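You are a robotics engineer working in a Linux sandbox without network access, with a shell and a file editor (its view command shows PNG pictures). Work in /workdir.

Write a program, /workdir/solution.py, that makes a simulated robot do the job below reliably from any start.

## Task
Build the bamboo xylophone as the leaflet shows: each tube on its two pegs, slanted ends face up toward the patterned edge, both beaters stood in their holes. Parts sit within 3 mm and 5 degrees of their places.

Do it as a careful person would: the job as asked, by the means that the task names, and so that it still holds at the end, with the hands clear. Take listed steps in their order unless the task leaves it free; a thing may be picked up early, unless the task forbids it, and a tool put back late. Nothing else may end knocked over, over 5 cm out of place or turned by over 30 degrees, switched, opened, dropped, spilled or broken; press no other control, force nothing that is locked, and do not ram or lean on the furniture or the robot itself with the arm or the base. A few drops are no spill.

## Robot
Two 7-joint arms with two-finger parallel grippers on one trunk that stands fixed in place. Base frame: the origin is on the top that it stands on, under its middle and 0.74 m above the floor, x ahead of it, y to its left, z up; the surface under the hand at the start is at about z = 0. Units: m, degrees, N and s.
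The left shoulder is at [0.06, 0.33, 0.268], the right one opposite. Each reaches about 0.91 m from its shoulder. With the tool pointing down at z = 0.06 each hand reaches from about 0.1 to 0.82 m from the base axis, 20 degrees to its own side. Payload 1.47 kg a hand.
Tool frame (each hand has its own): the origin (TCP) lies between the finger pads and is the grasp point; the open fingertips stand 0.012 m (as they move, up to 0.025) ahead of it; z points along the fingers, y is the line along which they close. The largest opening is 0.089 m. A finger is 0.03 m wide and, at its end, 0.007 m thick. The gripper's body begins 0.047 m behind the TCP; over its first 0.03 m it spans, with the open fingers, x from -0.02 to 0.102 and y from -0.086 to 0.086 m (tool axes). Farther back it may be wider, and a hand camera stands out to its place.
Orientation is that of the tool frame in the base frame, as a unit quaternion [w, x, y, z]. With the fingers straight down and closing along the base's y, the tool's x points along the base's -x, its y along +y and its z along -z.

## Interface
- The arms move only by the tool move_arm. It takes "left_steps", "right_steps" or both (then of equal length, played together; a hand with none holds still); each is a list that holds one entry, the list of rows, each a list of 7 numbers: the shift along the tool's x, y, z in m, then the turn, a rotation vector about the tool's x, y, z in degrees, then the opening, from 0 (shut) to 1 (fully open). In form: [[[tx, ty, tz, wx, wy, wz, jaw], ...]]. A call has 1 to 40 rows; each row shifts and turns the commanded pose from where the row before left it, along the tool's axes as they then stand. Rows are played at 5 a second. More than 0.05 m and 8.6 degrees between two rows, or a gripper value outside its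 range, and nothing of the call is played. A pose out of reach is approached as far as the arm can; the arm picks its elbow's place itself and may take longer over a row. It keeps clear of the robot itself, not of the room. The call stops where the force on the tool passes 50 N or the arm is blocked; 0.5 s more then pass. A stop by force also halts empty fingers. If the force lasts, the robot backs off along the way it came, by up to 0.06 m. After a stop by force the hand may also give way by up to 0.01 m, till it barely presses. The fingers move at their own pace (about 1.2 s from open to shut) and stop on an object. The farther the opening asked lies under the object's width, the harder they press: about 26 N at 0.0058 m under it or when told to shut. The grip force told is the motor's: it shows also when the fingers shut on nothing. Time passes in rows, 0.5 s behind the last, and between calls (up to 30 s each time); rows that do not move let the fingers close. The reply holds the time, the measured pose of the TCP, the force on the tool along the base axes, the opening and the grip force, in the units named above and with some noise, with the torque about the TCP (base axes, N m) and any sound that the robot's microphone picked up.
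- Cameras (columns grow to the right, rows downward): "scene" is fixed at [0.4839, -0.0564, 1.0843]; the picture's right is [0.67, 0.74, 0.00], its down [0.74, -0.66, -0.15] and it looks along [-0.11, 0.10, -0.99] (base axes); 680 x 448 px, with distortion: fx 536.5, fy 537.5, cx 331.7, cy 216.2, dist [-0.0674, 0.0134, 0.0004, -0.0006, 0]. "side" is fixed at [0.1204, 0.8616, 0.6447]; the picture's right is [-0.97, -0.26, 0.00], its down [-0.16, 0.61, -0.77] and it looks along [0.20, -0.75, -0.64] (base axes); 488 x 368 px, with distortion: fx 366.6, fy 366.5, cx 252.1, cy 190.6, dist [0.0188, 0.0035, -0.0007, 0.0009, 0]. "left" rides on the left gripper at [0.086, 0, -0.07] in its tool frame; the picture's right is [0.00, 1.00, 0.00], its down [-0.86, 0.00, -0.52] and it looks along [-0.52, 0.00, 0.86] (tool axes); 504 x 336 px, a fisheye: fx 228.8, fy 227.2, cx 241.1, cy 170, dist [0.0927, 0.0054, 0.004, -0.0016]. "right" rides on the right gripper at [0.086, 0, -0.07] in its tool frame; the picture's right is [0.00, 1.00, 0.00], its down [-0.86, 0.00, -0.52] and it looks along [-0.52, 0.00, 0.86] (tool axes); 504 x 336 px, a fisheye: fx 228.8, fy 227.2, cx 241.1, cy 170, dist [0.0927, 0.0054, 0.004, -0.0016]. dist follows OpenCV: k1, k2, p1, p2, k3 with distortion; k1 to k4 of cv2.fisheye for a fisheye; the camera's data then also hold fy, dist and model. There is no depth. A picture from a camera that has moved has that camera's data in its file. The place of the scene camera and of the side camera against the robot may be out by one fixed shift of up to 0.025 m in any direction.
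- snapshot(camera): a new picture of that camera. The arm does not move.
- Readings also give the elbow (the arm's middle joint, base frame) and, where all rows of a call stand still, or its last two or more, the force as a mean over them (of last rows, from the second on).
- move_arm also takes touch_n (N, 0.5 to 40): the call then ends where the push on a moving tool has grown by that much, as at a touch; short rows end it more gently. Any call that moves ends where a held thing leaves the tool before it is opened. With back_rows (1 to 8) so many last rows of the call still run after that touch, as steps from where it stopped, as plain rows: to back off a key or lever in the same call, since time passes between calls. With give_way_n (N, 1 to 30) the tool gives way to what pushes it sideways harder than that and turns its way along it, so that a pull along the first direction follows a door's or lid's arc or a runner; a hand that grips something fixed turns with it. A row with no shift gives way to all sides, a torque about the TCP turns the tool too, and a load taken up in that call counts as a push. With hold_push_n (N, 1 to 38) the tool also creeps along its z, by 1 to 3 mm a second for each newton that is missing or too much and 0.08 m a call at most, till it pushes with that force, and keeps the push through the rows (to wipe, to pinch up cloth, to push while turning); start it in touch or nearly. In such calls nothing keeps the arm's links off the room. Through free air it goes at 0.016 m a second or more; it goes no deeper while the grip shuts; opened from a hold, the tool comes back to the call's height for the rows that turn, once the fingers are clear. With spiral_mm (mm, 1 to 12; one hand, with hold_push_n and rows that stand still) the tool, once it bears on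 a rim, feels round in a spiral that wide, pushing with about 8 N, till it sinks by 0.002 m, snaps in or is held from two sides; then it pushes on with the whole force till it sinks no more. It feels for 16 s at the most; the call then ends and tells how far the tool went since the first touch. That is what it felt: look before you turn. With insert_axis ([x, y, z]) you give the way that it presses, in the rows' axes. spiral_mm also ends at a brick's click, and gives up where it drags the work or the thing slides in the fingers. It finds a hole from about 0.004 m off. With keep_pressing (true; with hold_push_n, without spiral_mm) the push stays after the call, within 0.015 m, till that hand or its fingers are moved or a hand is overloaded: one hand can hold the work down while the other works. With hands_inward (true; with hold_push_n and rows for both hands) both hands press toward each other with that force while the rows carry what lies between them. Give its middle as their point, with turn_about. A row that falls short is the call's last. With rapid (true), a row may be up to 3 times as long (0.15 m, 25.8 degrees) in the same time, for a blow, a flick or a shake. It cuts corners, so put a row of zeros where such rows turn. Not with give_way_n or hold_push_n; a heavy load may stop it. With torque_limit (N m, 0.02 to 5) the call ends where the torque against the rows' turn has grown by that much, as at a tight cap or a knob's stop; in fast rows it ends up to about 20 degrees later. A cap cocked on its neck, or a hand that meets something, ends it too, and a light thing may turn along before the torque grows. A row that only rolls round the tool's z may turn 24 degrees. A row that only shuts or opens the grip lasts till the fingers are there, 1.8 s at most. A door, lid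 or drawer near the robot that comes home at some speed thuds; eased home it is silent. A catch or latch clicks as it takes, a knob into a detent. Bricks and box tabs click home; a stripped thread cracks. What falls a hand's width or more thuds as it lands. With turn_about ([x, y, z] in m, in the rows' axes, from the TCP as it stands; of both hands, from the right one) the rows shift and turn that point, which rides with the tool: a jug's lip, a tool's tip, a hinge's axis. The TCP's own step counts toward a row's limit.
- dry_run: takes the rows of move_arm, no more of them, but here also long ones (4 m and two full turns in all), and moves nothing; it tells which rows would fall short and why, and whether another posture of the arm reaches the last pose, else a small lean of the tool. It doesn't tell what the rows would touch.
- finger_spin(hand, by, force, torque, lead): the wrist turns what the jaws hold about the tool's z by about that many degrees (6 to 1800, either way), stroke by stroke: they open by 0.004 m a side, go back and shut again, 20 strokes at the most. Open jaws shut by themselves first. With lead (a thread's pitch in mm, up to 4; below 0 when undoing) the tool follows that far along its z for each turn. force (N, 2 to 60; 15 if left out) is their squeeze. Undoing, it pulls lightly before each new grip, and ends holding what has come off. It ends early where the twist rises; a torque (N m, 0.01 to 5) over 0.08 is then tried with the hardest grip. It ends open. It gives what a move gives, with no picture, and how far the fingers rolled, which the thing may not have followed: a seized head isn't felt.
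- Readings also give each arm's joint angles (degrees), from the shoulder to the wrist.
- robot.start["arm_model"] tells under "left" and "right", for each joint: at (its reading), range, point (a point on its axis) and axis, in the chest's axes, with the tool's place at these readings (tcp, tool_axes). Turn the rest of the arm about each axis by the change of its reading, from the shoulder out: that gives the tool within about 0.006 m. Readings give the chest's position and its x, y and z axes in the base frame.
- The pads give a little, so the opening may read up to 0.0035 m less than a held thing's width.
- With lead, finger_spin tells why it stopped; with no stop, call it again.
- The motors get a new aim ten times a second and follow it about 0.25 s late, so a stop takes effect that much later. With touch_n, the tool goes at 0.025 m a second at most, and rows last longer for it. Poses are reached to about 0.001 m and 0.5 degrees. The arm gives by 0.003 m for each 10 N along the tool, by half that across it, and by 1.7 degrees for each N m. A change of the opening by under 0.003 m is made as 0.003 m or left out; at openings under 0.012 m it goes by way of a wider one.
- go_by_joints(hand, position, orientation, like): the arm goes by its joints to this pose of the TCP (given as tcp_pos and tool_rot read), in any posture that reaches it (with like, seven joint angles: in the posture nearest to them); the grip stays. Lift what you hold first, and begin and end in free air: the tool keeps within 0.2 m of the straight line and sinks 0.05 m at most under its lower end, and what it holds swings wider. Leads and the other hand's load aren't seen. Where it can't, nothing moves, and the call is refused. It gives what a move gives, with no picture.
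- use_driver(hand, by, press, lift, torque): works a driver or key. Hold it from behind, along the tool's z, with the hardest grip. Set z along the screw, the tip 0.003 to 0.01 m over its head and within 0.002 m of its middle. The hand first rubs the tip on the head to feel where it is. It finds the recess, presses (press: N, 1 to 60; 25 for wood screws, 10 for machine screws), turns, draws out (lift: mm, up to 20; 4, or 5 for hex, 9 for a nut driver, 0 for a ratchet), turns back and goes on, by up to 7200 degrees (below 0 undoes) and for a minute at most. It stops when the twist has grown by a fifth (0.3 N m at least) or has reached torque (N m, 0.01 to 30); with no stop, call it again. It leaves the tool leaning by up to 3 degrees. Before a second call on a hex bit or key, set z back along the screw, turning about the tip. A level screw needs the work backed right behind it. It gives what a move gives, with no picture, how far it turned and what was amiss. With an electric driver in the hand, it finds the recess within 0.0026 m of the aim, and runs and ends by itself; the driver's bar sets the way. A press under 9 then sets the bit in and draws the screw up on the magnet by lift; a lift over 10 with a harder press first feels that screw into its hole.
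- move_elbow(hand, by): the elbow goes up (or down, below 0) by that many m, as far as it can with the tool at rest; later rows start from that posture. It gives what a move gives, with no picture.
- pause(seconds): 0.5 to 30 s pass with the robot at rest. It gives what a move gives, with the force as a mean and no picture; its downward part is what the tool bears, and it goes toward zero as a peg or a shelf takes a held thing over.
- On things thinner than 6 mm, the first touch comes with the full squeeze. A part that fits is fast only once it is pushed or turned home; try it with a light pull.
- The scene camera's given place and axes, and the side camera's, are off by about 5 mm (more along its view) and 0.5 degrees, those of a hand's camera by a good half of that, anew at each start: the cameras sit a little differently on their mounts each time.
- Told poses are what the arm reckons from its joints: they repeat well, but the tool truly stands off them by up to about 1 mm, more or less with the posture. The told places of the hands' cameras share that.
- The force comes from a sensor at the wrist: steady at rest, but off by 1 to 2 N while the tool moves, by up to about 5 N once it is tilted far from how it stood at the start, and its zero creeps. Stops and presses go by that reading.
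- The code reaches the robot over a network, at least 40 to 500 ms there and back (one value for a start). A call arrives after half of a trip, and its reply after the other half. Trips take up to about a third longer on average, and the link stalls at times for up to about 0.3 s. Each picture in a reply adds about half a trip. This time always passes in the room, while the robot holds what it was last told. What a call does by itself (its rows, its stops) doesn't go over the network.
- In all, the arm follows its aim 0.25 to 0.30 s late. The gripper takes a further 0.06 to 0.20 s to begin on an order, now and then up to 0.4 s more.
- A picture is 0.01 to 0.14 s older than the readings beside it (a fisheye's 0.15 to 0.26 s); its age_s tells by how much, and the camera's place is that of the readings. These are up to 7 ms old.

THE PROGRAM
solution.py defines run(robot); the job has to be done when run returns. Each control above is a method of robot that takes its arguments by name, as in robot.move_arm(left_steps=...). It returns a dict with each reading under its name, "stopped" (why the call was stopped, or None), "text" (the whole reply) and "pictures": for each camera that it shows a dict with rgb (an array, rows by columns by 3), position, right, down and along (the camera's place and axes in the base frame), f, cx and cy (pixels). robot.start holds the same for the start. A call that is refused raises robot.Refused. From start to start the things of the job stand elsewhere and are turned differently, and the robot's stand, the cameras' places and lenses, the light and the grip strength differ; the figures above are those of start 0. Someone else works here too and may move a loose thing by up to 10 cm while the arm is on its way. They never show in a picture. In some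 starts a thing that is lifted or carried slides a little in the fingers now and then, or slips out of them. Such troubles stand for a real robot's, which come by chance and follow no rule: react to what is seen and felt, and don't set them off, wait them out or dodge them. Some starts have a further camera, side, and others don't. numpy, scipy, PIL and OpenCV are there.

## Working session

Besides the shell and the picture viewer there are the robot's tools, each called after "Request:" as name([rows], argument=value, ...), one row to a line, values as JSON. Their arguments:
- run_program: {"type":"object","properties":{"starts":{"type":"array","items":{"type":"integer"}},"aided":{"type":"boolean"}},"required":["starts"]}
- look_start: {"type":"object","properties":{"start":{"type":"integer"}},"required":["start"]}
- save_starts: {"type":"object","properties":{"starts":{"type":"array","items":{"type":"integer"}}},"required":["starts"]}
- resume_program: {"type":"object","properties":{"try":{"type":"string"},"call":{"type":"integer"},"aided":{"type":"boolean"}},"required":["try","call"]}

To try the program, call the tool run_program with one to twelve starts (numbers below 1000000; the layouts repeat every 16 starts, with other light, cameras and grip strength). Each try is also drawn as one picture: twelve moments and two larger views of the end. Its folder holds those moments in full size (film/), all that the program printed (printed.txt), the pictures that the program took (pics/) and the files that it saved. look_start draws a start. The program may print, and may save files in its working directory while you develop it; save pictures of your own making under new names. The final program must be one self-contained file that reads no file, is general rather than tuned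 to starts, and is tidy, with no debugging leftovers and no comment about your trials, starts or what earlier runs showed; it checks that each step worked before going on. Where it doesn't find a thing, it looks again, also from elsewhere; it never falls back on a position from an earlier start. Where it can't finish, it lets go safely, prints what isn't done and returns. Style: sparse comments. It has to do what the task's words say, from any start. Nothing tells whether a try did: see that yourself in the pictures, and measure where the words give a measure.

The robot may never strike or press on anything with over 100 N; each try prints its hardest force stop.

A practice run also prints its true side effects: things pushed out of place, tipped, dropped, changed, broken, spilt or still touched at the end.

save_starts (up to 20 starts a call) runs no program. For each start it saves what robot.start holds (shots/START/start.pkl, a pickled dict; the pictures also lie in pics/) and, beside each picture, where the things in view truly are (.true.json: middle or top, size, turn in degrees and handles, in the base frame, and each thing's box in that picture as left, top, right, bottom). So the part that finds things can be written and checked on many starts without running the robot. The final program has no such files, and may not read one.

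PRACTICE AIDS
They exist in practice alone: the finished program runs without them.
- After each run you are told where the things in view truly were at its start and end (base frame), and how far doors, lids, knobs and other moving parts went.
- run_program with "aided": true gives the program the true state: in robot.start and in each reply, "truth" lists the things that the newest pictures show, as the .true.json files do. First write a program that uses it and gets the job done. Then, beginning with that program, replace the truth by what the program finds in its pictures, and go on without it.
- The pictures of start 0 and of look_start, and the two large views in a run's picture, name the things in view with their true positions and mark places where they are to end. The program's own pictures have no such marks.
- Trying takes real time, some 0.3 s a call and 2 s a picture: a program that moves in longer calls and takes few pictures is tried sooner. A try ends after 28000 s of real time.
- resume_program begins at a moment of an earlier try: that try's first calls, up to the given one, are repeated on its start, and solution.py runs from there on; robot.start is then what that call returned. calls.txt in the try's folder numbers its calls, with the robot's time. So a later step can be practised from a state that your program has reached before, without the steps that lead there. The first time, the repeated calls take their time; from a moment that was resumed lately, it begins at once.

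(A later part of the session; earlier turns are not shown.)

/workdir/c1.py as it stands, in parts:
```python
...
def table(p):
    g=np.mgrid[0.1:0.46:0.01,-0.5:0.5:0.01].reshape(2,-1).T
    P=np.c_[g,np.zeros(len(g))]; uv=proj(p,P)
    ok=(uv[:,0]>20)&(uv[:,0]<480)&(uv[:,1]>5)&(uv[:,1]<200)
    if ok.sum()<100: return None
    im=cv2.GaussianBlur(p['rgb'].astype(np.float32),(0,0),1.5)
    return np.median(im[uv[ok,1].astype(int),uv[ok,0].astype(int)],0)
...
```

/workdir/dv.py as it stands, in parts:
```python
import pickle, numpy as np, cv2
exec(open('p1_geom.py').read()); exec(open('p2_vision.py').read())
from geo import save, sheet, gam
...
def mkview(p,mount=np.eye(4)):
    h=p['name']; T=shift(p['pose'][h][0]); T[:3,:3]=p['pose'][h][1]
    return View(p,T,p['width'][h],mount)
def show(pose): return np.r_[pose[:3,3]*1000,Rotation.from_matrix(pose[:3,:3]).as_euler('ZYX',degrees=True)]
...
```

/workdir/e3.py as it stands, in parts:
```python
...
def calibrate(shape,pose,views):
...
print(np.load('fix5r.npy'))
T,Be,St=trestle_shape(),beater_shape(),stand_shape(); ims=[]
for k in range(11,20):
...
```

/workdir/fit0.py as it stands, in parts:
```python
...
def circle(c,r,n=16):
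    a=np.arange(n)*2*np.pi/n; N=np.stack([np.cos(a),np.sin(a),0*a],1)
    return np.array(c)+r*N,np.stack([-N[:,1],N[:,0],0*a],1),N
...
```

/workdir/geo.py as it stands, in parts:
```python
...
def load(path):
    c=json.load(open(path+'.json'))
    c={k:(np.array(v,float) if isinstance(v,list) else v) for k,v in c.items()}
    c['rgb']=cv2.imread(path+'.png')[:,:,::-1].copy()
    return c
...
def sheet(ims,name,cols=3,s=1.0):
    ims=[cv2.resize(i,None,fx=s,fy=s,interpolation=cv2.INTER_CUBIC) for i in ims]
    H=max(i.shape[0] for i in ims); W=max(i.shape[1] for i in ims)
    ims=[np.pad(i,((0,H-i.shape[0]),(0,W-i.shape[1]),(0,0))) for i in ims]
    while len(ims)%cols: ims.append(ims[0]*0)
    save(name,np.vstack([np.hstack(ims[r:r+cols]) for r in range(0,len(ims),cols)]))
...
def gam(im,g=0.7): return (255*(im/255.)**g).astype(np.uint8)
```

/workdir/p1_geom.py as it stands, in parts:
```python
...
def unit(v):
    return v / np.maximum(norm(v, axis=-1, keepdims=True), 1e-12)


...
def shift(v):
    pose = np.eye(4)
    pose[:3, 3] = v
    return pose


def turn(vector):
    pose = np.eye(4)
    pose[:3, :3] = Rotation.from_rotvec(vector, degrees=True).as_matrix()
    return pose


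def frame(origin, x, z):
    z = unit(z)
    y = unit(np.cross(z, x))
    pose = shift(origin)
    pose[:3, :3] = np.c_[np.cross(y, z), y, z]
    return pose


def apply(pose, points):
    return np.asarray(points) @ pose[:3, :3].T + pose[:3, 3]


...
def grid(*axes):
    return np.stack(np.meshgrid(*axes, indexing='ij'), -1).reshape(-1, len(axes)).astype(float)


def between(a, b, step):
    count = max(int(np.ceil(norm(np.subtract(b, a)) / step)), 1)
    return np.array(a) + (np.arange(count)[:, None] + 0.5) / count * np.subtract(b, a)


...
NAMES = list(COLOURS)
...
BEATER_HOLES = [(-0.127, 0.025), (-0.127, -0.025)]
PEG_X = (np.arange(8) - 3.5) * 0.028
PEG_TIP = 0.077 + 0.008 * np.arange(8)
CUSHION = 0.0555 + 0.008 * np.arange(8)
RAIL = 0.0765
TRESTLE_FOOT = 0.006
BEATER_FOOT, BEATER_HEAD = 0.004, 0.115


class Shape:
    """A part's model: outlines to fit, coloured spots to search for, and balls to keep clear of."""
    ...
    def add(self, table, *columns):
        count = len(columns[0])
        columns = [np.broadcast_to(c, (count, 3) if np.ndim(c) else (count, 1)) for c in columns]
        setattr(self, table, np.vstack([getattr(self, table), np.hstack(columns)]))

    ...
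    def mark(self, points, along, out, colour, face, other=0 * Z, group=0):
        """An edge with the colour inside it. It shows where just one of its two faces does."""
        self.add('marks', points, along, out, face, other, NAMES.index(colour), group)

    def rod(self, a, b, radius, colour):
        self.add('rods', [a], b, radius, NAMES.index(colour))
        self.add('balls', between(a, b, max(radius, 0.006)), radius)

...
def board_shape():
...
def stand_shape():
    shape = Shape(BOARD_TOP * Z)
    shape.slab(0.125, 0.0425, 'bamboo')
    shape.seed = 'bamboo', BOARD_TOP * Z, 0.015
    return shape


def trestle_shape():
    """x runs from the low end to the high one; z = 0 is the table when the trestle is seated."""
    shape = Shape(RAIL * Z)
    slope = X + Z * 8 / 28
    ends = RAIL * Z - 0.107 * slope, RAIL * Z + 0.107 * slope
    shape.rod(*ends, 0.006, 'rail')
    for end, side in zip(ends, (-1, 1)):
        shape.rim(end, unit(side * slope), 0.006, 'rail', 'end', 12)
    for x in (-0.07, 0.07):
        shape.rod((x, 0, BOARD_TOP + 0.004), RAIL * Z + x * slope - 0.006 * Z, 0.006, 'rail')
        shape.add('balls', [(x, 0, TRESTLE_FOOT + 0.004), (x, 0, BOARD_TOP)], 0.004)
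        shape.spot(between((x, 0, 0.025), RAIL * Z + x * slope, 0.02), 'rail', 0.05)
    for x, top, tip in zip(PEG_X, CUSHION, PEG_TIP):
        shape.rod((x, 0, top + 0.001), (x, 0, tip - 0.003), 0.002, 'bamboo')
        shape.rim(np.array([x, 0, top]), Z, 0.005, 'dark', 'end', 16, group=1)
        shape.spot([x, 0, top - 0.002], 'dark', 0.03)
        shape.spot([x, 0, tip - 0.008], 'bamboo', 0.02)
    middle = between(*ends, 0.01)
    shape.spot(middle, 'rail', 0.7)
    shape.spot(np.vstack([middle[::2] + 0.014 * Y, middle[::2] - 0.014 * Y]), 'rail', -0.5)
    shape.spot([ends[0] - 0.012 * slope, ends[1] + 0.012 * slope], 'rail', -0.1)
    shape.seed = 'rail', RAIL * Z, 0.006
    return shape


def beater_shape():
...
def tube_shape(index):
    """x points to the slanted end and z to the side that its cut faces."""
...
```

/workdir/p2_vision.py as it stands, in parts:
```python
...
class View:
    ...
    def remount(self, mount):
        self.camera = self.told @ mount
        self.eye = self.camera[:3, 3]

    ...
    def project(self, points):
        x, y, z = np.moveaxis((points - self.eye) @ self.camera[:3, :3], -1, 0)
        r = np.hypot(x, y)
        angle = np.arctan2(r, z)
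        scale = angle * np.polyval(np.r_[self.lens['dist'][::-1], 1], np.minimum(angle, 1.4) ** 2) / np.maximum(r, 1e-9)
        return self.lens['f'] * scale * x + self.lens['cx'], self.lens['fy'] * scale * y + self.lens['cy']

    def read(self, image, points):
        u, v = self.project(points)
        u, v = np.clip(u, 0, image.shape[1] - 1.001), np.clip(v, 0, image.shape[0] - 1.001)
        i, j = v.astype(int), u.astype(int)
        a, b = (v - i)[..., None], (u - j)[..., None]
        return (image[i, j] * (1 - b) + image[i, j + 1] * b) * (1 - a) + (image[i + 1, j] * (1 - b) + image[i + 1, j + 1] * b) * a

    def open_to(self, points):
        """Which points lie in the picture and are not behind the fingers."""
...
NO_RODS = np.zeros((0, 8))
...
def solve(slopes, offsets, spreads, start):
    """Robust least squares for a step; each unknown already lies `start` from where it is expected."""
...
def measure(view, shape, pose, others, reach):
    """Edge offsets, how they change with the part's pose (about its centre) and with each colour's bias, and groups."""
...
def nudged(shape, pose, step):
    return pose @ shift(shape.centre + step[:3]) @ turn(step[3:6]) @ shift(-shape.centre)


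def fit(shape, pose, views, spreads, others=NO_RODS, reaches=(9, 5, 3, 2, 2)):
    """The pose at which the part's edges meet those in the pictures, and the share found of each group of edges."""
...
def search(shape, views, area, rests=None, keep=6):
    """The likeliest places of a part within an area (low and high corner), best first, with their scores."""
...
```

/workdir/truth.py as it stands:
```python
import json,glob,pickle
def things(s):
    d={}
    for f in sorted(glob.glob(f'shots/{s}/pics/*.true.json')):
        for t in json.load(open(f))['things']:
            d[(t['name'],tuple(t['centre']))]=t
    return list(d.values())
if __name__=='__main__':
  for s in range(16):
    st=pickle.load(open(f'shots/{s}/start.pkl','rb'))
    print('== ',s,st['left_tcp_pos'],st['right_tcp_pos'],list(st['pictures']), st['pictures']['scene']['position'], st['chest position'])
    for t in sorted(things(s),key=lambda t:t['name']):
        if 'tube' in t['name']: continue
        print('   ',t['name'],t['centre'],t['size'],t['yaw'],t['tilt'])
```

View /workdir/v/o.png

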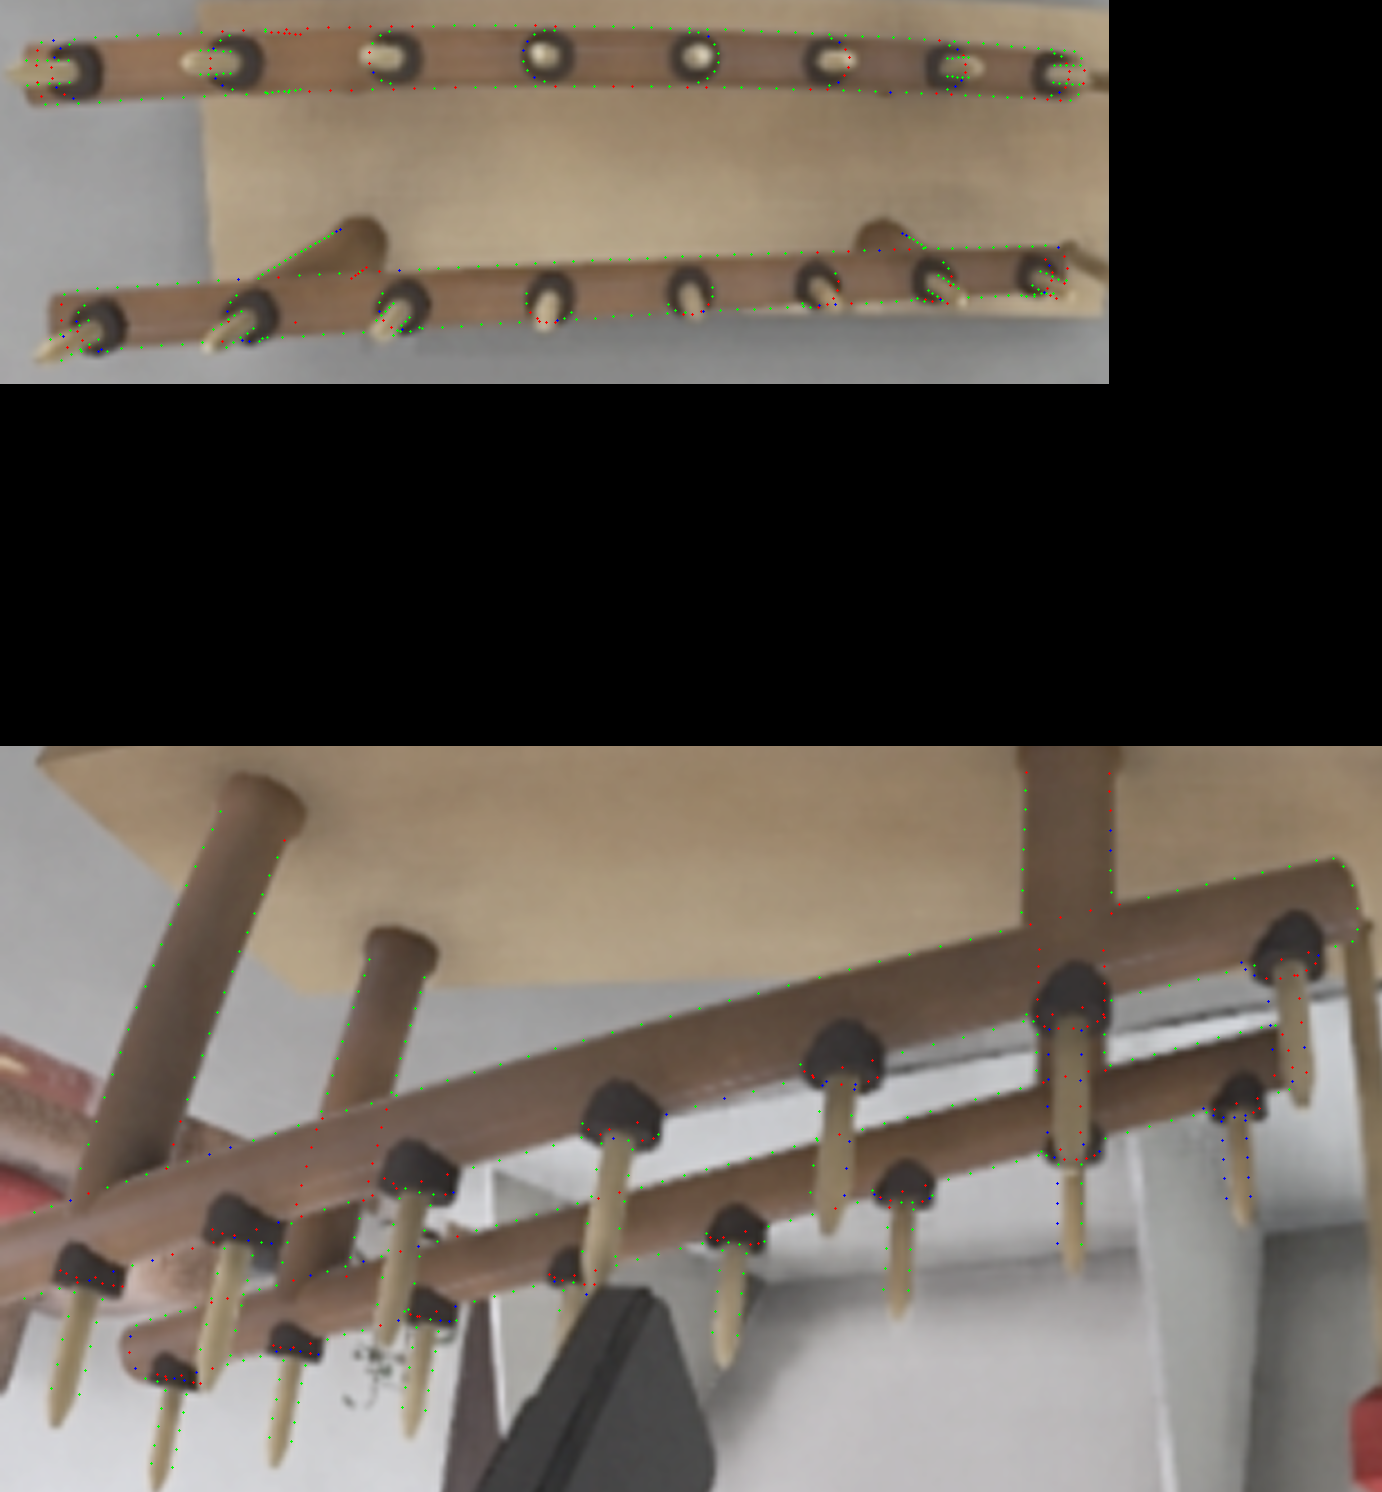

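```bash
cd /workdir; python3 - <<'E'
s=open('p1_geom.py').read()
s=s.replace("PEG_X = (np.arange(8) - 3.5) * 0.028\n","PEG_X = (np.arange(8) - 3.5) * 0.0282\n").replace("CUSHION = 0.0555","CUSHION = 0.0564").replace("RAIL = 0.0765","RAIL = 0.0763")
s=s.replace("slope = X + Z * 8 / 28\n","slope = X + Z * 8 / 28.2\n").replace("0.107 * slope","0.1078 * slope").replace("shape.rod(*ends, 0.006, 'rail')","shape.rod(*ends, 0.0058, 'rail')").replace("unit(side * slope), 0.006,","unit(side * slope), 0.0058,")
s=s.replace("- 0.006 * Z, 0.006, 'rail')","- 0.008 * Z, 0.0063, 'rail')").replace("Z, 0.005, 'dark', 'end'","Z, 0.0053, 'dark', 'end'").replace("(x, 0, top + 0.001), (x, 0, tip - 0.003)","(x, 0, top + 0.002), (x, 0, tip - 0.003)")
open('p1_geom.py','w').write(s)
E
sed -i 's/^T,Be,St=/mount=shift([.00123,.00133,.00116])@turn([-.19,-.01,-.05])\nT,Be,St=/' e3.py; python3 e3.py | grep ' T '
cat > e6.py <<'E'
from dv import *
import time,sys
from truth import things
B,T,Be,St=board_shape(),trestle_shape(),beater_shape(),stand_shape(); TU=[tube_shape(i) for i in range(8)]
area=[(-0.02,-0.8),(0.7,0.8)]
for s in (0,4,5,6,8,14):
    L=pickle.load(open(f'runs/005_start{s}/log.pkl','rb')); V=[mkview(p) for p in L]; TH=things(s); items=[]
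    def near(name,p):
        c=[t for t in TH if name in t['name'] and (name!='trestle' or 'stand' not in t['name'])]
        if not c: return ''
        t=min(c,key=lambda t:norm(np.array(t['centre'][:2])-p[:2])); return (np.round((p[:2]-t['centre'][:2])*1000,1),t['yaw'])
    print('start',s)
    for name,sh,n in [('board',B,1),('stand',St,1),('trestle',T,2),('beater',Be,2)]+[(NAMES[i],TU[i],1) for i in range(8)]:
        t=time.time(); F=search(sh,V,area); t=time.time()-t
        for sc,p in F[:n]:
            o=[fit(sh,p@turn(Z*f),V,(5,5,1,.3,.3,4)) for f in ((0,180) if name!='beater' else (0,))]; o.sort(key=lambda a:-a[1].sum()); p,q=o[0]
            print('  %-8s'%name,np.array([f[0] for f in F[:4]]),'%.1fs'%t,show(p)[:4],q,o[-1][1],near(name,p[:3,3])); items.append((sh,p))
E
python3 e6.py
```

```text
11 T 0 [ 311.16 -283.28    0.71 -111.2     0.21   -0.37] [0.72 0.67 0.  ]
11 T 1 [ 355.76 -300.67    0.85 -111.11    0.13   -0.42] [0.78 0.67 0.  ]
12 T 0 [ 311.95 -283.74    1.01 -110.91    0.15    0.17] [0.68 0.7  0.  ]
12 T 1 [ 356.56 -301.05    0.48 -110.92    0.11    0.14] [0.71 0.59 0.  ]
13 T 0 [ 311.96 -283.81    0.33 -110.86    0.      0.23] [0.76 0.71 0.  ]
13 T 1 [ 356.23 -300.76    0.49 -110.93    0.03   -0.1 ] [0.77 0.57 0.  ]
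14 T 0 [ 311.43 -283.72   -0.05 -110.98   -0.09   -0.03] [0.68 0.8  0.  ]
14 T 1 [ 356.1  -301.     -0.05 -110.93   -0.09   -0.03] [0.8  0.72 0.  ]
15 T 0 [ 311.39 -283.57   -0.07 -111.     -0.1     0.05] [0.74 0.79 0.  ]
15 T 1 [ 356.25 -301.04   -0.04 -111.04   -0.17    0.23] [0.8  0.78 0.  ]
16 T 0 [ 311.38 -283.35    0.2  -110.95   -0.07    0.1 ] [0.75 0.71 0.  ]
16 T 1 [ 355.88 -300.61    0.29 -111.     -0.12   -0.05] [0.83 0.83 0.  ]
17 T 0 [ 311.63 -283.31   -0.03 -111.08   -0.08   -0.07] [0.77 0.65 0.  ]
17 T 1 [ 356.58 -300.82   -0.04 -111.03   -0.11    0.11] [0.83 0.78 0.  ]
18 T 0 [ 311.61 -284.07    0.53 -110.96   -0.08   -0.01] [0.78 0.61 0.  ]
18 T 1 [ 356.36 -301.17    0.33 -110.95   -0.1     0.02] [0.79 0.59 0.  ]
19 T 0 [ 311.36 -284.4     1.27 -110.94   -0.22   -0.01] [0.78 0.61 0.  ]
19 T 1 [ 356.02 -301.51    0.29 -111.03   -0.17   -0.17] [0.88 0.59 0.  ]
start 0
  board    [0.8  0.8  0.79 0.79] 1.2s [ 464.97  -18.7     4.42 -174.3 ] [0.63 0.59 0.  ] [0.69 0.   0.  ] (array([ 1. , -1.7]), -174.0)
  stand    [0.49 0.36 0.33 0.32] 0.5s [ 376.81 -279.97    1.05   93.79] [0.82 0.   0.  ] [0.82 0.   0.  ] (array([-0.2,  2. ]), -86.0)
  trestle  [0.61 0.57 0.55 0.54] 3.2s [ 401.72 -291.37    1.49  -86.28] [0.69 0.43 0.  ] [0.46 0.17 0.  ] (array([-0.3,  1.6]), -86.0)
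  trestle  [0.61 0.57 0.55 0.54] 3.2s [ 405.32 -316.99    1.91  -86.11] [0.57 0.37 0.  ] [0.42 0.16 0.  ] (array([  3.3, -24. ]), -86.0)
  beater   [0.87 0.84 0.8  0.68] 1.3s [ 395.63 -168.77    0.99   31.5 ] [0.32 0.73 0.12] [0.32 0.73 0.12] (array([0.6, 0.2]), -86.0)
  beater   [0.87 0.84 0.8  0.68] 1.3s [ 346.91 -172.09    0.89   -3.  ] [0.31 0.75 0.26] [0.31 0.75 0.26] (array([-0.1, -0.1]), -86.0)
  pink     [0.8  0.4  0.39 0.14] 0.2s [369.46 167.37  12.25  10.57] [0.6  0.22 0.54] [0.61 0.2  0.31] (array([ 1.5, -2.6]), 101.0)
  purple   [0.84] 0.1s [ 216.03 -309.94   11.38   27.38] [0.73 0.48 0.74] [0.72 0.46 0.33] (array([0. , 2.1]), 117.0)
  blue     [0.87] 0.1s [ 173.36  167.73   12.94 -170.51] [0.73 0.35 0.45] [0.7  0.35 0.27] (array([ 2.4, -0.3]), -79.0)
  teal     [0.89] 0.1s [292.16 493.76  13.95 142.2 ] [0.87 0.49 0.57] [0.83 0.43 0.32] (array([ 2.2, -1.2]), -128.0)
  green    [0.91 0.36 0.35 0.34] 0.5s [ 226.02 -167.58   12.86  126.55] [0.9  0.43 0.57] [0.89 0.39 0.22] (array([0. , 1.4]), -143.0)
  yellow   [0.92 0.23 0.23 0.22] 0.2s [167.39 -11.14  12.67 141.64] [0.94 0.33 0.68] [0.91 0.28 0.29] (array([ 1.4, -0.1]), -128.0)
  orange   [0.86 0.39 0.38 0.23] 0.2s [314.93 365.5   13.97 171.84] [0.81 0.33 0.48] [0.8  0.34 0.23] (array([ 1.9, -2.5]), -98.0)
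  red      [0.84 0.39 0.27 0.25] 1.5s [ 321.36  313.52   12.83 -177.61] [0.72 0.36 0.57] [0.7  0.41 0.25] (array([ 2.4, -2.5]), -87.0)
start 4
  board    [0.83 0.83 0.83 0.83] 1.0s [ 434.65 -217.09    0.17  -20.5 ] [0.73 0.62 0.  ] [0.79 0.   0.  ] (array([-4.4, -0.1]), -21.0)
  stand    [0.52 0.52 0.51 0.3 ] 0.4s [ 365.01 -506.09    0.25  -89.65] [0.62 0.   0.  ] [0.62 0.   0.  ] 
  trestle  [0.67 0.6  0.59 0.57] 2.2s [ 388.9  -518.3    -0.73  -89.73] [0.69 0.34 0.  ] [0.45 0.23 0.  ] (array([-4.1,  0.7]), -90.0)
  trestle  [0.67 0.6  0.59 0.57] 2.2s [ 390.55 -545.81    2.34  -89.44] [0.62 0.37 0.  ] [0.44 0.15 0.  ] (array([ -2.4, -26.8]), -90.0)
  beater   [0.87 0.82 0.8  0.8 ] 1.0s [ 389.03 -395.41   -0.64   -1.5 ] [0.32 0.82 0.07] [0.32 0.82 0.07] (array([-5. , -1.4]), -90.0)
  beater   [0.87 0.82 0.8  0.8 ] 1.0s [ 340.87 -395.62   -0.59   67.  ] [0.38 0.82 0.  ] [0.38 0.82 0.  ] (array([-5.1, -1.6]), -90.0)
  pink     [0.85 0.47 0.28 0.18] 0.2s [317.28  87.96   7.84  -6.78] [0.8  0.09 0.25] [0.76 0.04 0.26] (array([ 3.3, -1. ]), -97.0)
  purple   [0.86] 0.1s [ 110.89 -481.88   11.4    16.59] [0.8  0.03 0.69] [0.8  0.03 0.5 ] (array([-3.1, -0.9]), 107.0)
  blue     [0.8] 0.1s [ 165.51 -171.58   11.51 -171.44] [0.78 0.07 0.28] [0.74 0.07 0.24] (array([-3.5, -0.6]), -81.0)
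  teal     [0.76] 0.1s [127.99 116.25   9.34 -13.6 ] [0.77 0.04 0.5 ] [0.76 0.04 0.34] (array([-4. ,  1.2]), 77.0)
  green    [0.97 0.29 0.16 0.16] 0.2s [ 195.36 -620.29    8.67  107.89] [0.96 0.24 0.67] [0.96 0.24 0.33] (array([-4.6, -0.3]), -162.0)
  yellow   [0.75 0.18 0.16 0.15] 0.2s [133.76 -88.63   8.19 -21.59] [0.79 0.02 0.5 ] [0.77 0.01 0.38] (array([-4.2,  1.4]), 69.0)
  orange   [0.75 0.48 0.24 0.22] 0.2s [236.27 314.13   7.16  33.26] [0.69 0.11 0.61] [0.7  0.1  0.25] (array([ 4.3, -0.9]), 123.0)
  red      [0.83 0.26 0.23 0.22] 0.9s [190.41  17.12  11.99   7.24] [0.74 0.1  0.43] [0.74 0.1  0.24] (array([-3.6, -0.9]), 97.0)
start 5
  board    [0.85 0.85 0.85 0.85] 1.0s [435.68 -12.67   2.16 173.47] [0.48 0.5  0.  ] [0.49 0.   0.  ] (array([ 1.7, -1.7]), 174.0)
  stand    [0.49 0.4  0.39 0.36] 0.6s [ 336.56 -277.86    0.76 -110.92] [0.5 0.  0. ] [0.5 0.  0. ] (array([-2.4,  3.1]), -111.0)
  trestle  [0.7  0.61 0.59 0.54] 2.6s [ 354.37 -297.52    2.33 -110.96] [0.55 0.42 0.  ] [0.34 0.13 0.  ] (array([-1.6,  5.5]), -111.0)
  trestle  [0.7  0.61 0.59 0.54] 2.6s [ 309.67 -281.27    2.44 -110.86] [0.53 0.49 0.  ] [0.34 0.1  0.  ] (array([-1.3,  3.7]), -111.0)
  beater   [0.87 0.85 0.8  0.61] 1.2s [ 400.91 -184.75    0.44   14.5 ] [0.35 0.68 0.21] [0.35 0.68 0.21] (array([-1.1,  2.2]), -111.0)
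  beater   [0.87 0.85 0.8  0.61] 1.2s [ 354.98 -167.74    0.31    1.5 ] [0.4  0.7  0.19] [0.4  0.7  0.19] (array([-2. ,  2.3]), -111.0)
  pink     [0.78 0.39 0.32] 0.1s [292.58 325.15  11.35 171.45] [0.74 0.66 0.63] [0.73 0.66 0.26] (array([ 2.6, -1.8]), -98.0)
  purple   [0.76] 0.1s [ 106.42 -231.39   15.42 -162.15] [0.6  0.31 0.62] [0.61 0.27 0.27] (array([1.4, 2.6]), -71.0)
  blue     [0.8] 0.1s [330.36 219.34  12.45 178.35] [0.58 0.55 0.51] [0.58 0.55 0.22] (array([ 2.4, -1.7]), -91.0)
  teal     [0.81] 0.1s [276.76 448.53  12.05 168.1 ] [0.73 0.63 0.54] [0.73 0.63 0.34] (array([ 2.8, -1.5]), -102.0)
  green    [0.76 0.42 0.41 0.41] 0.4s [131.46 -28.62  16.4   48.35] [0.55 0.24 0.56] [0.57 0.34 0.34] (array([3.5, 0.4]), 138.0)
  yellow   [0.88 0.23 0.2  0.2 ] 0.2s [240.04 158.49  12.08 162.39] [0.62 0.46 0.57] [0.63 0.46 0.33] (array([ 3. , -1.5]), -107.0)
  orange   [0.84 0.23 0.19 0.18] 0.3s [313.6  389.17  11.89 179.86] [0.75 0.73 0.64] [0.74 0.73 0.29] (array([ 2.6, -1.8]), -90.0)
  red      [0.8  0.41 0.4  0.27] 1.5s [337.48 275.37  12.32 179.96] [0.68 0.63 0.57] [0.68 0.63 0.26] (array([ 2.5, -1.6]), -90.0)
start 6
  board    [0.83 0.83 0.83 0.83] 1.0s [378.48 101.34  -3.23 -81.6 ] [0.85 0.89 0.  ] [0.84 0.   0.  ] (array([1.5, 0.3]), -82.0)
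  stand    [0.47 0.46 0.46 0.25] 0.4s [ 380.99 -242.6    -1.7    96.14] [0.71 0.   0.  ] [0.71 0.   0.  ] 
  trestle  [0.59 0.56 0.55 0.54] 3.1s [ 405.38 -252.85   -1.84  -84.07] [0.58 0.52 0.  ] [0.36 0.31 0.  ] (array([1.4, 2.2]), -84.0)
  trestle  [0.59 0.56 0.55 0.54] 3.1s [ 409.59 -278.86    0.47  -83.91] [0.42 0.43 0.  ] [0.4  0.24 0.  ] (array([  5.6, -23.9]), -84.0)
  beater   [0.84 0.82 0.8  0.71] 1.2s [ 393.81 -130.27   -3.56   -1.5 ] [0.3  0.72 0.  ] [0.3  0.72 0.  ] (array([1.8, 0.7]), -84.0)
  beater   [0.84 0.82 0.8  0.71] 1.2s [ 346.72 -135.17   -3.36   -0.  ] [0.31 0.72 0.07] [0.31 0.72 0.07] (array([2.7, 0.8]), -84.0)
  pink     [0.94 0.5  0.48] 0.1s [ 211.23  290.7     6.81 -144.25] [0.96 0.77 0.68] [0.94 0.74 0.34] (array([ 2.2, -0.3]), -54.0)
  purple   [0.86] 0.1s [195.95 -27.41   6.04 -65.2 ] [0.78 0.5  0.74] [0.76 0.49 0.41] (array([ 2. , -0.4]), 24.0)
  blue     [0.93] 0.1s [541.14  36.05   7.47  68.13] [0.85 0.45 0.61] [0.82 0.42 0.39] (array([2.1, 1.1]), 158.0)
  teal     [0.96] 0.1s [ 199.32  568.24    6.49 -151.67] [0.95 0.94 0.68] [0.94 0.94 0.35] (array([1.3, 0.2]), -62.0)
  green    [0.96 0.41 0.37 0.37] 0.5s [ 117.05 -174.39    7.3    11.01] [0.93 0.21 0.84] [0.91 0.31 0.56] (array([4. , 0.6]), 101.0)
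  yellow   [0.94 0.24 0.14 0.12] 0.1s [170.12 137.18   5.93 -78.58] [0.82 0.48 0.82] [0.79 0.51 0.43] (array([2.1, 0.2]), 11.0)
  orange   [0.93 0.49 0.23 0.22] 1.0s [ 356.29  448.96    7.21 -163.45] [0.98 0.71 0.77] [0.96 0.72 0.31] (array([ 1.3, -0. ]), -74.0)
  red      [0.94 0.33 0.28 0.28] 1.7s [ 285.33  369.82    7.41 -176.83] [0.97 0.76 0.81] [0.97 0.74 0.22] (array([ 1.3, -0.2]), -87.0)
start 8
  board    [0.86 0.86 0.86 0.86] 1.0s [421.09 105.32   1.82  90.67] [0.56 0.59 0.  ] [0.57 0.02 0.  ] (array([ 1.1, -4.7]), 91.0)
  stand    [0.38 0.34 0.27 0.27] 0.5s [ 384.04 -243.21    2.04   91.73] [0.58 0.   0.  ] [0.58 0.   0.  ] (array([-5. ,  3.8]), -88.0)
  trestle  [0.61 0.56 0.56 0.54] 3.6s [ 408.55 -256.32    2.89  -88.34] [0.53 0.34 0.  ] [0.47 0.17 0.  ] (array([-4.5,  3.7]), -88.0)
  trestle  [0.61 0.56 0.56 0.54] 3.6s [ 570.7  -560.31    0.36 -156.54] [0.43 0.14 0.  ] [0.3  0.15 0.  ] (array([ 157.7, -300.3]), -88.0)
  beater   [0.8  0.79 0.78 0.75] 1.2s [ 408.09 -132.08    1.37   74.  ] [0.32 0.62 0.  ] [0.32 0.62 0.  ] (array([-2.9,  2.9]), -88.0)
  beater   [0.8  0.79 0.78 0.75] 1.2s [-14.52 759.74   0.35 131.5 ] [0.14 0.37 0.  ] [0.14 0.37 0.  ] (array([-377.5,  896.7]), -88.0)
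  pink     [0.78 0.43 0.29 0.2 ] 0.1s [198.34 468.56  11.83 -16.  ] [0.72 0.61 0.65] [0.69 0.57 0.36] (array([ 1.3, -5.4]), 74.0)
  purple   [0.67] 0.1s [213.93 -41.82  11.46 -92.52] [0.53 0.54 0.49] [0.54 0.55 0.19] (array([-5.1,  4.2]), -3.0)
  blue     [0.73 0.3 ] 0.1s [295.6  306.49  12.66 160.15] [0.7  0.67 0.61] [0.69 0.68 0.27] (array([ 0.6, -4.5]), -110.0)
  teal     [0.92] 0.1s [313.17 527.46  12.01 176.99] [0.96 0.94 0.82] [0.96 0.94 0.34] (array([ 1.2, -5.5]), -93.0)
  green    [0.64 0.41 0.4  0.39] 0.6s [ 187.87 -190.06   13.03 -158.09] [0.6  0.58 0.45] [0.58 0.58 0.17] (array([-4.1,  3.9]), -68.0)
  yellow   [0.72 0.72 0.24 0.23] 0.5s [148.4  169.89  13.21 -56.91] [0.86 0.36 0.48] [0.85 0.34 0.33] (array([ 1.4, -4.1]), 33.0)
  orange   [0.96 0.4  0.36 0.24] 0.7s [347.53 602.56  10.96 -15.56] [0.99 0.96 0.73] [0.98 0.96 0.28] (array([ 1.5, -5.4]), 75.0)
  red      [0.77 0.3  0.27 0.25] 1.8s [320.28 379.65  12.35 171.04] [0.73 0.69 0.55] [0.72 0.68 0.24] (array([ 1.3, -5.4]), -99.0)
start 14
  board    [0.81 0.81 0.81 0.8 ] 0.9s [308.58 228.34   1.65 174.82] [0.91 0.86 0.  ] [0.92 0.02 0.  ] (array([ 2.6, -2.7]), 175.0)
  stand    [0.54 0.54 0.52 0.3 ] 0.6s [352.44 -17.86   0.59  81.5 ] [0.85 0.   0.  ] [0.85 0.   0.  ] (array([ 1.4, -1.9]), -98.0)
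  trestle  [0.68 0.66 0.58 0.58] 4.5s [373.88 -35.12   0.64 -98.55] [0.67 0.41 0.  ] [0.46 0.27 0.  ] (array([ 0.9, -2.1]), -98.0)
  trestle  [0.68 0.66 0.58 0.58] 4.5s [326.91 -27.01   1.92 -98.68] [0.61 0.31 0.  ] [0.4 0.2 0. ] (array([ 0.9, -1. ]), -98.0)
  beater   [0.89 0.86 0.79 0.76] 1.3s [392.78  88.26   0.   171.5 ] [0.32 0.68 0.28] [0.32 0.68 0.28] (array([ 0.8, -1.7]), -98.0)
  beater   [0.89 0.86 0.79 0.76] 1.3s [346.44  95.07  -0.08  66.  ] [0.34 0.71 0.22] [0.34 0.71 0.22] (array([ 1.4, -1.9]), -98.0)
  pink     [0.96 0.47 0.46 0.38] 0.2s [296.91 566.49  11.01 167.63] [0.98 0.67 0.67] [0.97 0.73 0.42] (array([ 2.9, -3.5]), -102.0)
  purple   [0.86] 0.1s [120.42   8.13  12.31  39.96] [0.89 0.23 0.85] [0.89 0.24 0.4 ] (array([ 2.4, -0.9]), 130.0)
  blue     [0.88] 0.1s [290.85 423.23  12.41 170.73] [0.94 0.4  0.62] [0.92 0.43 0.35] (array([ 2.8, -3.8]), -99.0)
  teal     [0.94] 0.1s [233.9  671.29   9.86 -54.69] [0.96 0.64 0.86] [0.94 0.64 0.55] (array([ 3.9, -3.7]), 35.0)
  green    [0.92 0.4  0.4  0.36] 0.8s [ 188.24 -176.05    9.81 -104.08] [0.78 0.06 0.74] [0.8  0.06 0.33] (array([-0.8, -1. ]), -14.0)
  yellow   [0.92 0.18 0.17 0.17] 0.2s [ 265.43  372.73   12.55 -175.23] [0.97 0.41 0.69] [0.95 0.38 0.34] (array([ 3.4, -3.3]), -85.0)
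  orange   [0.94 0.48 0.16 0.15] 0.4s [ 135.24  502.59   12.13 -158.55] [0.96 0.48 0.36] [0.96 0.49 0.18] (array([ 4.2, -3.4]), -68.0)
  red      [0.93 0.32 0.26 0.25] 2.0s [ 338.47  481.59   12.42 -177.72] [0.99 0.44 0.66] [0.98 0.45 0.27] (array([ 3.5, -4.4]), -87.0)
```

```bash
cd /workdir; python3 - <<'E'
s=open('p1_geom.py').read()
s+='''def leaflet_shape():
    """A sheet that leans on two struts. It is only an obstacle."""
    shape = Shape(0 * Z)
    foot, top, half = -0.0965 * Y, LEAFLET_TOP, 0.21 * X
    for a, b in ((foot - half, foot + half), (top - half, top + half), (foot - half, top - half), (foot + half, top + half)):
        shape.mark(between(a, b, 0.025), unit(b - a), 0 * Z, 'grey', 0 * Z)
    for u, v in grid(np.linspace(-1, 1, 22), np.linspace(0, 1, 16)):
        shape.add('balls', [u * half + foot + v * (top - foot)], 0.012)
    for side, y, z in grid([-1, 1], np.arange(-0.08, 0.08, 0.02), np.arange(0, 0.19, 0.02)):
        if z <= min(1.75 * (y + 0.0965), 2.5 * (0.075 - y)):
            shape.add('balls', [(side * 0.125, y, z)], 0.012)
    return shape


def combined(base, members):
    """One shape to search for, made of a base and the parts on it (pairs of shape and pose on the base)."""
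    shape = Shape(base.centre)
    shape.seed = base.seed
    shape.spots = np.vstack([base.spots] + [np.c_[apply(pose, s.spots[:, :3]), s.spots[:, 3:]] * (1, 1, 1, 1, 0.3) for s, pose in members])
    shape.spots[:, 4] /= 1 + 0.3 * len(members)
    return shape


'''
s=s.replace("BEATER_FOOT, BEATER_HEAD = 0.004, 0.115\n","BEATER_FOOT, BEATER_HEAD = 0.004, 0.115\nLEAFLET_TOP = np.array([0, 0.054, 0.263])\n")
open('p1_geom.py','w').write(s)
s=open('p2_vision.py').read()
s+='''def calibrate(shape, pose, views):
    """How a hand camera truly sits on its mount, from its views of one flat thing that lies on the table."""
    spreads = np.r_[0.01, 0.01, 0.0005, 0.05, 0.05, 5, [0.003] * 3, [0.4] * 3, [0.2] * len(NAMES)]
    mount, moved = np.eye(4), np.zeros(len(spreads))
    for reach in (9, 6, 4, 2, 2, 2):
        offsets, rows = [], []
        for view in views:
            view.remount(mount)
            offset, slopes, biases, _ = measure(view, shape, pose, NO_RODS, reach)
            relative = inv(view.camera) @ pose @ shift(shape.centre)
            push, twist = slopes[:, :3] @ relative[:3, :3].T, slopes[:, 3:] @ relative[:3, :3].T
            offsets.append(offset)
            rows.append(np.c_[slopes, -push, -twist - np.radians(np.cross(relative[:3, 3], push)), biases])
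        offset, rows = np.concatenate(offsets), np.vstack(rows)
        found = ~np.isnan(offset)
        step, rest = solve(rows[found], offset[found], spreads, moved)
        moved[:12] += step[:12]
        pose, mount = nudged(shape, pose, step), mount @ shift(step[6:9]) @ turn(step[9:12])
    return mount, pose, (abs(rest) < 0.6).sum() / max(len(offset), 1)


def contrast(shape, poses, views):
    """How sharply the brightness changes across the shape's edges at each of these poses."""
    rotations = poses[:, :3, :3].transpose(0, 2, 1)
    points, along = shape.marks[:, :3] @ rotations + poses[:, None, :3, 3], shape.marks[:, 3:6] @ rotations
    total, count = np.zeros(points.shape[:2]), np.full(points.shape[:2], 0.2)
    for view in views:
        level, seen = np.log(view.rgb.mean(-1, keepdims=True) + 0.1), view.open_to(points)
        point, sight = points[seen], points[seen] - view.eye
        step = 2 * norm(sight, axis=1, keepdims=True) / view.lens['f']
        across = step * unit(np.cross(along[seen], sight))
        ahead = np.cross(across, unit(sight))
        change = [abs(view.read(level, point + d) - view.read(level, point - d))[:, 0] for d in (across, ahead)]
        total[seen] += np.clip((change[0] - 2 * change[1]) / 0.1, 0, 1)
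        count[seen] += 1
    return (total / count).mean(1)


def find_leaflets(shape, views):
    """Each long straight line is tried as a leaflet's top edge."""
    poses, cell = [], 0.002
    for view in views:
        span = np.arange(-0.4, 0.4, cell)
        points = grid(span + view.eye[0], span + view.eye[1], [LEAFLET_TOP[2]])
        flat = np.clip(150 * view.read(view.rgb, points).mean(-1), 0, 255).reshape(len(span), -1)
        lines = cv2.createLineSegmentDetector().detect(np.uint8(flat.T))[0]
        for ends in [] if lines is None else lines.reshape(-1, 2, 2) * cell + span[0] + view.eye[:2]:
            ends = np.c_[ends, [LEAFLET_TOP[2]] * 2]
            length = norm(ends[1] - ends[0])
            if 0.07 < length < 0.44 and view.open_to(ends.mean(0)):
                slides = np.arange(length / 2 - 0.22, 0.22 - length / 2, 0.008)
                for side in (1, -1):
                    pose = frame(ends.mean(0), side * (ends[1] - ends[0]), Z)
                    poses += [pose @ shift(slide * X - LEAFLET_TOP) for slide in slides]
    poses, found = np.reshape(poses, (-1, 4, 4)), []
    scores = contrast(shape, poses, views)
    for _ in range(12):
        if scores.max(initial=0) < 0.15:
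            break
        pose = poses[np.argmax(scores)]
        scores[norm((poses - pose)[:, :2].reshape(-1, 8), axis=1) < 0.06] = 0
        for size in (2, 1, 1, 0.5):
            trials = np.array([pose @ shift(size * np.array([0.003 * x, 0.002 * y, 0])) @ turn(Z * size * 0.6 * yaw)
                               for x, y, yaw in product((0, 1, -1), repeat=3)])
            score = contrast(shape, trials, views)
            pose = trials[np.argmax(score)]
        found.append((score.max(), pose))
    return sorted(found, key=lambda item: -item[0])


'''
open('p2_vision.py','w').write(s)
E
cat > e7.py <<'E'
from dv import *
import time,sys
from truth import things
B,T,Be,St,Lf=board_shape(),trestle_shape(),beater_shape(),stand_shape(),leaflet_shape()
area=[(-0.02,-0.8),(0.7,0.8)]
for s in (0,4,5,6,8,14):
    L=pickle.load(open(f'runs/005_start{s}/log.pkl','rb')); V=[mkview(p) for p in L]; TH=things(s)
    print('start',s,[(t['centre'][:2],t['yaw']) for t in TH if 'leaflet' in t['name'] or 'stand' in t['name']])
    F=search(B,V,area); p=max((fit(B,F[0][1]@turn(Z*f),V,(5,5,1,.3,.3,4)) for f in (0,180)),key=lambda o:o[1].sum())[0]
    for W in (V[:4],V[4:]):
        m,pp,q=calibrate(B,p,W); print('  cal',show(m),show(pp),q)
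    t=time.time(); F=find_leaflets(Lf,V); print('  %.1fs'%(time.time()-t),[(round(float(f[0]),2),*np.int32(show(f[1])[[0,1,3]]).tolist()) for f in F[:8]])
    R=combined(St,[(T,shift([.0135,y,0])) for y in (.024,-.024)]+[(Be,shift([-.1115,y,0])) for y in (.024,-.024)]); R.seed='red',np.array([-.1115,.024,.115]),.004
    t=time.time(); F=search(R,V,area); print('  %.1fs'%(time.time()-t),[(round(float(f[0]),2),*np.int32(show(f[1])[[0,1,3]]).tolist()) for f in F[:4]])
E
python3 e7.py
```

```text
start 0 [([0.551, -0.38], 90.0), ([0.377, -0.282], -86.0)]
  cal [ 0.11  0.33 -2.98 -0.15 -0.04 -0.02] [ 463.3   -15.3     4.35 -173.74    0.06   -0.17] 0.9792284866468842
  cal [ 0.04  0.14 -2.24 -0.42  0.27  0.15] [ 465.12  -20.11    4.35 -173.77    0.07   -0.17] 0.9970059880239521
  3.3s [(0.77, 554, -377, 91), (0.74, 563, 369, -92), (0.72, 547, -149, 90), (0.68, 548, -253, 91), (0.66, 557, -306, 90), (0.65, 556, -456, 90), (0.63, 557, -410, 90), (0.57, 552, -200, 91)]
  16.2s [(0.59, 376, -283, -87), (0.59, 375, -283, -88), (0.51, 380, -282, -83), (0.25, 369, -60, 91)]
start 4 [([0.556, 0.161], -88.0)]
  cal [ 0.08 -0.21  0.06 -0.07  0.    0.17] [ 434.72 -215.27    0.18  -20.5     0.1     0.26] 0.9739130434782609
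  cal [ 0.49  0.19 -2.17  0.11  0.12  0.14] [ 440.43 -219.46    0.1   -20.79    0.1     0.26] 0.984313725490196
  2.7s [(0.78, 548, -582, 90), (0.75, 557, 159, -87), (0.6, 388, 498, 0), (0.55, 549, -495, 89), (0.54, 229, 500, 0), (0.54, 303, 499, 0), (0.53, 550, -660, 90), (0.52, 455, 499, 0)]
  12.5s [(0.61, 365, -504, -91), (0.61, 364, -505, -90), (0.6, 365, -504, -90), (0.27, 368, -284, 89)]
start 5 [([0.339, -0.281], -111.0), ([0.551, -0.38], 90.0), ([0.553, 0.374], -92.0)]
  cal [ 0.27  0.25 -1.01  0.1   0.22 -0.21] [433.73  -9.7    2.13 173.6    0.17   0.01] 0.9941520467836257
  cal [-0.01  0.15  0.21 -0.05  0.08  0.06] [435.04 -13.     2.16 173.55   0.17   0.01] 0.9876543209876543
  2.8s [(0.73, 554, -380, 89), (0.71, 557, 371, -91), (0.7, 545, -147, 90), (0.68, 556, -305, 89), (0.65, 555, -455, 90), (0.65, 550, -274, 91), (0.62, 550, -239, 91), (0.59, 561, -118, 87)]
  15.3s [(0.62, 340, -280, -111), (0.62, 340, -281, -111), (0.62, 339, -280, -112), (0.25, 425, -76, 65)]
start 6 [([0.551, -0.28], 90.0), ([0.559, 0.48], -90.0)]
  cal [-0.19  0.21 -1.75  0.36  0.02  0.14] [380.83 103.66  -3.28 -81.83  -0.19   0.02] 0.9812834224598931
  cal [-0.1  -0.14 -0.28  0.09 -0.1   0.04] [378.9  100.49  -3.24 -81.77  -0.18   0.02] 0.9980392156862745
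  3.2s [(0.77, 554, -274, 91), (0.74, 562, 477, -90), (0.7, 547, -81, 90), (0.7, 546, -82, 92), (0.69, 546, -69, 92), (0.68, 548, -140, 90), (0.68, 549, -154, 90), (0.6, 548, -218, 91)]
  18.6s [(0.59, 379, -242, -85), (0.56, 381, -241, -83), (0.31, 361, -245, -71), (0.24, 359, -22, 97)]
start 8 [([0.551, -0.28], 90.0), ([0.389, -0.247], -88.0)]
  cal [ 0.45  0.7   0.78 -0.07  0.02 -0.15] [416.11 112.73   1.83  90.6    0.1    0.04] 1.0
  cal [ 0.03 -0.07 -0.16 -0.15 -0.04 -0.26] [421.44 107.87   1.8   90.74   0.1    0.04] 0.9957446808510638
  3.0s [(0.77, 551, -274, 89), (0.72, 544, -80, 91), (0.68, 547, -144, 90), (0.66, 566, 475, -89), (0.6, 556, -201, 87), (0.6, 546, -22, 90), (0.58, 547, -13, 90), (0.55, 546, -339, 89)]
  19.0s [(0.52, 388, -248, -88), (0.52, 388, -249, -88), (0.38, 396, -245, -83), (0.24, 380, -25, 92)]
start 14 [([0.551, -0.18], 90.0), ([0.351, -0.016], -98.0)]
  cal [ 0.23  0.35  0.08  0.05 -0.15  0.3 ] [306.23 232.35   1.66 174.89  -0.01  -0.12] 0.9288702928870293
  cal [-0.1   0.09 -0.49 -0.12  0.08 -0.11] [308.53 228.98   1.64 174.96  -0.01  -0.12] 0.9683972911963883
  3.1s [(0.81, 554, -178, 90), (0.7, 545, -12, 90), (0.7, 553, -162, 88), (0.7, 549, -23, 91), (0.7, 554, -126, 89), (0.68, 556, -108, 89), (0.68, 554, -217, 89), (0.67, 342, -501, -179)]
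  18.2s [(0.64, 352, -18, -98), (0.64, 353, -17, -98), (0.5, 362, -18, -93), (0.27, -44, 670, -113)]
```

```bash
cd /workdir; python3 - <<'E'
s=open('p1_geom.py').read()
s=s.replace("""    for a, b in ((foot - half, foot + half), (top - half, top + half), (foot - half, top - half), (foot + half, top + half)):
        shape.mark(between(a, b, 0.025), unit(b - a), 0 * Z, 'grey', 0 * Z)""","""    for a, b in ((foot - half, foot + half), (top - half, top + half), (foot - half, top - half), (foot + half, top + half)):
        shape.mark(np.linspace(a, b, 16)[1:-1], unit(b - a), 0 * Z, 'grey', 0 * Z)""")
s=s.replace("(top - foot)], 0.012)","(top - foot)], 0.017)").replace("(side * 0.125, y, z)], 0.012)","(side * 0.125, y, z)], 0.017)")
open('p1_geom.py','w').write(s)
s=open('p2_vision.py').read()
s=s.replace("    return (total / count).mean(1)\n","    return ((total / count).reshape(len(poses), 4, -1).mean(2) + 0.02).prod(1) ** 0.25\n")
s=s.replace('''"""How sharply the brightness changes across the shape's edges at each of these poses."""''','''"""How sharply the brightness changes across all four edges of a sheet at each of these poses."""''')
open('p2_vision.py','w').write(s)
E
sed -i "s/; R.seed=.*//; s/^    for W in (V/    p=shift(p[:3,3]*(1,1,0))@turn(Z*heading(p))\n    for W in (V/" e7.py; python3 e7.py | grep -v cal
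```

```text
start 0 [([0.551, -0.38], 90.0), ([0.377, -0.282], -86.0)]
  2.7s [(0.82, 551, -378, 91), (0.76, 544, -158, 90), (0.72, 558, 368, -94), (0.69, 545, -263, 90), (0.63, 551, -456, 90), (0.59, 585, 366, -88), (0.58, 555, -272, 87), (0.58, 553, -143, 87)]
  1.8s [(0.59, 377, -282, -87), (0.36, 377, -282, 97), (0.32, 396, -286, -99), (0.24, 381, -349, -90)]
start 4 [([0.556, 0.161], -88.0)]
  2.3s [(0.82, 548, -583, 90), (0.78, 555, 160, -87), (0.57, 556, -499, 87), (0.56, 389, 499, 0), (0.53, 547, 294, 87), (0.51, 440, 499, 0), (0.51, 555, 272, -89), (0.5, 545, -277, 89)]
  1.2s [(0.6, 366, -503, -91), (0.6, 366, -503, -91), (0.6, 366, -503, -91), (0.37, 392, -503, -77)]
start 5 [([0.339, -0.281], -111.0), ([0.551, -0.38], 90.0), ([0.553, 0.374], -92.0)]
  2.6s [(0.77, 547, -387, 89), (0.75, 553, 374, -91), (0.74, 544, -154, 91), (0.69, 555, -459, 92), (0.68, 550, -282, 91), (0.67, 544, -242, 90), (0.66, 543, -237, 90), (0.63, 553, -304, 89)]
  1.8s [(0.62, 339, -282, -111), (0.47, 332, -278, -116), (0.35, 336, -286, 71), (0.25, 647, -691, 58)]
start 6 [([0.551, -0.28], 90.0), ([0.559, 0.48], -90.0)]
  2.6s [(0.8, 554, -279, 91), (0.74, 559, 477, -89), (0.72, 548, -140, 90), (0.72, 548, -80, 92), (0.71, 550, -75, 91), (0.6, 552, -214, 91), (0.58, 554, -204, 91), (0.57, 559, -97, 87)]
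  1.4s [(0.57, 381, -244, -85), (0.57, 381, -244, -85), (0.34, 377, -244, 95), (0.3, 403, -244, -98)]
start 8 [([0.551, -0.28], 90.0), ([0.389, -0.247], -88.0)]
  2.4s [(0.79, 550, -276, 89), (0.74, 544, -80, 90), (0.73, 545, -139, 90), (0.72, 545, -87, 92), (0.71, 546, -137, 90), (0.61, 566, 483, -89), (0.59, 547, -228, 89), (0.57, 544, 1, 90)]
  1.6s [(0.52, 388, -244, -88), (0.3, 384, -248, 91), (0.28, 366, -252, -75), (0.27, 433, -244, -90)]
start 14 [([0.551, -0.18], 90.0), ([0.351, -0.016], -98.0)]
  2.6s [(0.85, 552, -180, 90), (0.85, 554, -176, 91), (0.75, 545, -5, 90), (0.74, 545, -33, 90), (0.67, 554, -134, 88), (0.65, 546, -228, 89), (0.64, 331, -501, 179), (0.63, 553, -113, 89)]
  2.5s [(0.64, 351, -16, -99), (0.63, 351, -16, -98), (0.63, 351, -16, -98), (0.49, 362, -19, -93)]
```

```bash
cd /workdir; cat > e8.py <<'E'
from dv import *
Lf=leaflet_shape()
L=pickle.load(open(f'runs/005_start8/log.pkl','rb')); V=[mkview(p) for p in L]
P=[shift([.551,-.278,0])@turn(Z*90),shift([.544,-.08,0])@turn(Z*90),shift([.566,.483,0])@turn(Z*-89)]
ims=[]
for v in V:
    im=np.ascontiguousarray(gam(np.clip(v.rgb*130,0,255).astype(np.uint8))); v.open_to(np.zeros((1,3))); im=(im*(0.6+0.4*v.mask[...,None])).astype(np.uint8)
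    for p,c in zip(P,((0,255,0),(255,0,0),(0,0,255))):
        for a,b in zip(*v.project(apply(p,Lf.marks[:,:3]))): cv2.circle(im,(int(a),int(b)),1,c,-1)
    ims.append(im)
sheet(ims,'o',cols=3,s=1.15)
E
python3 e8.py
```

```text
(no output)
```

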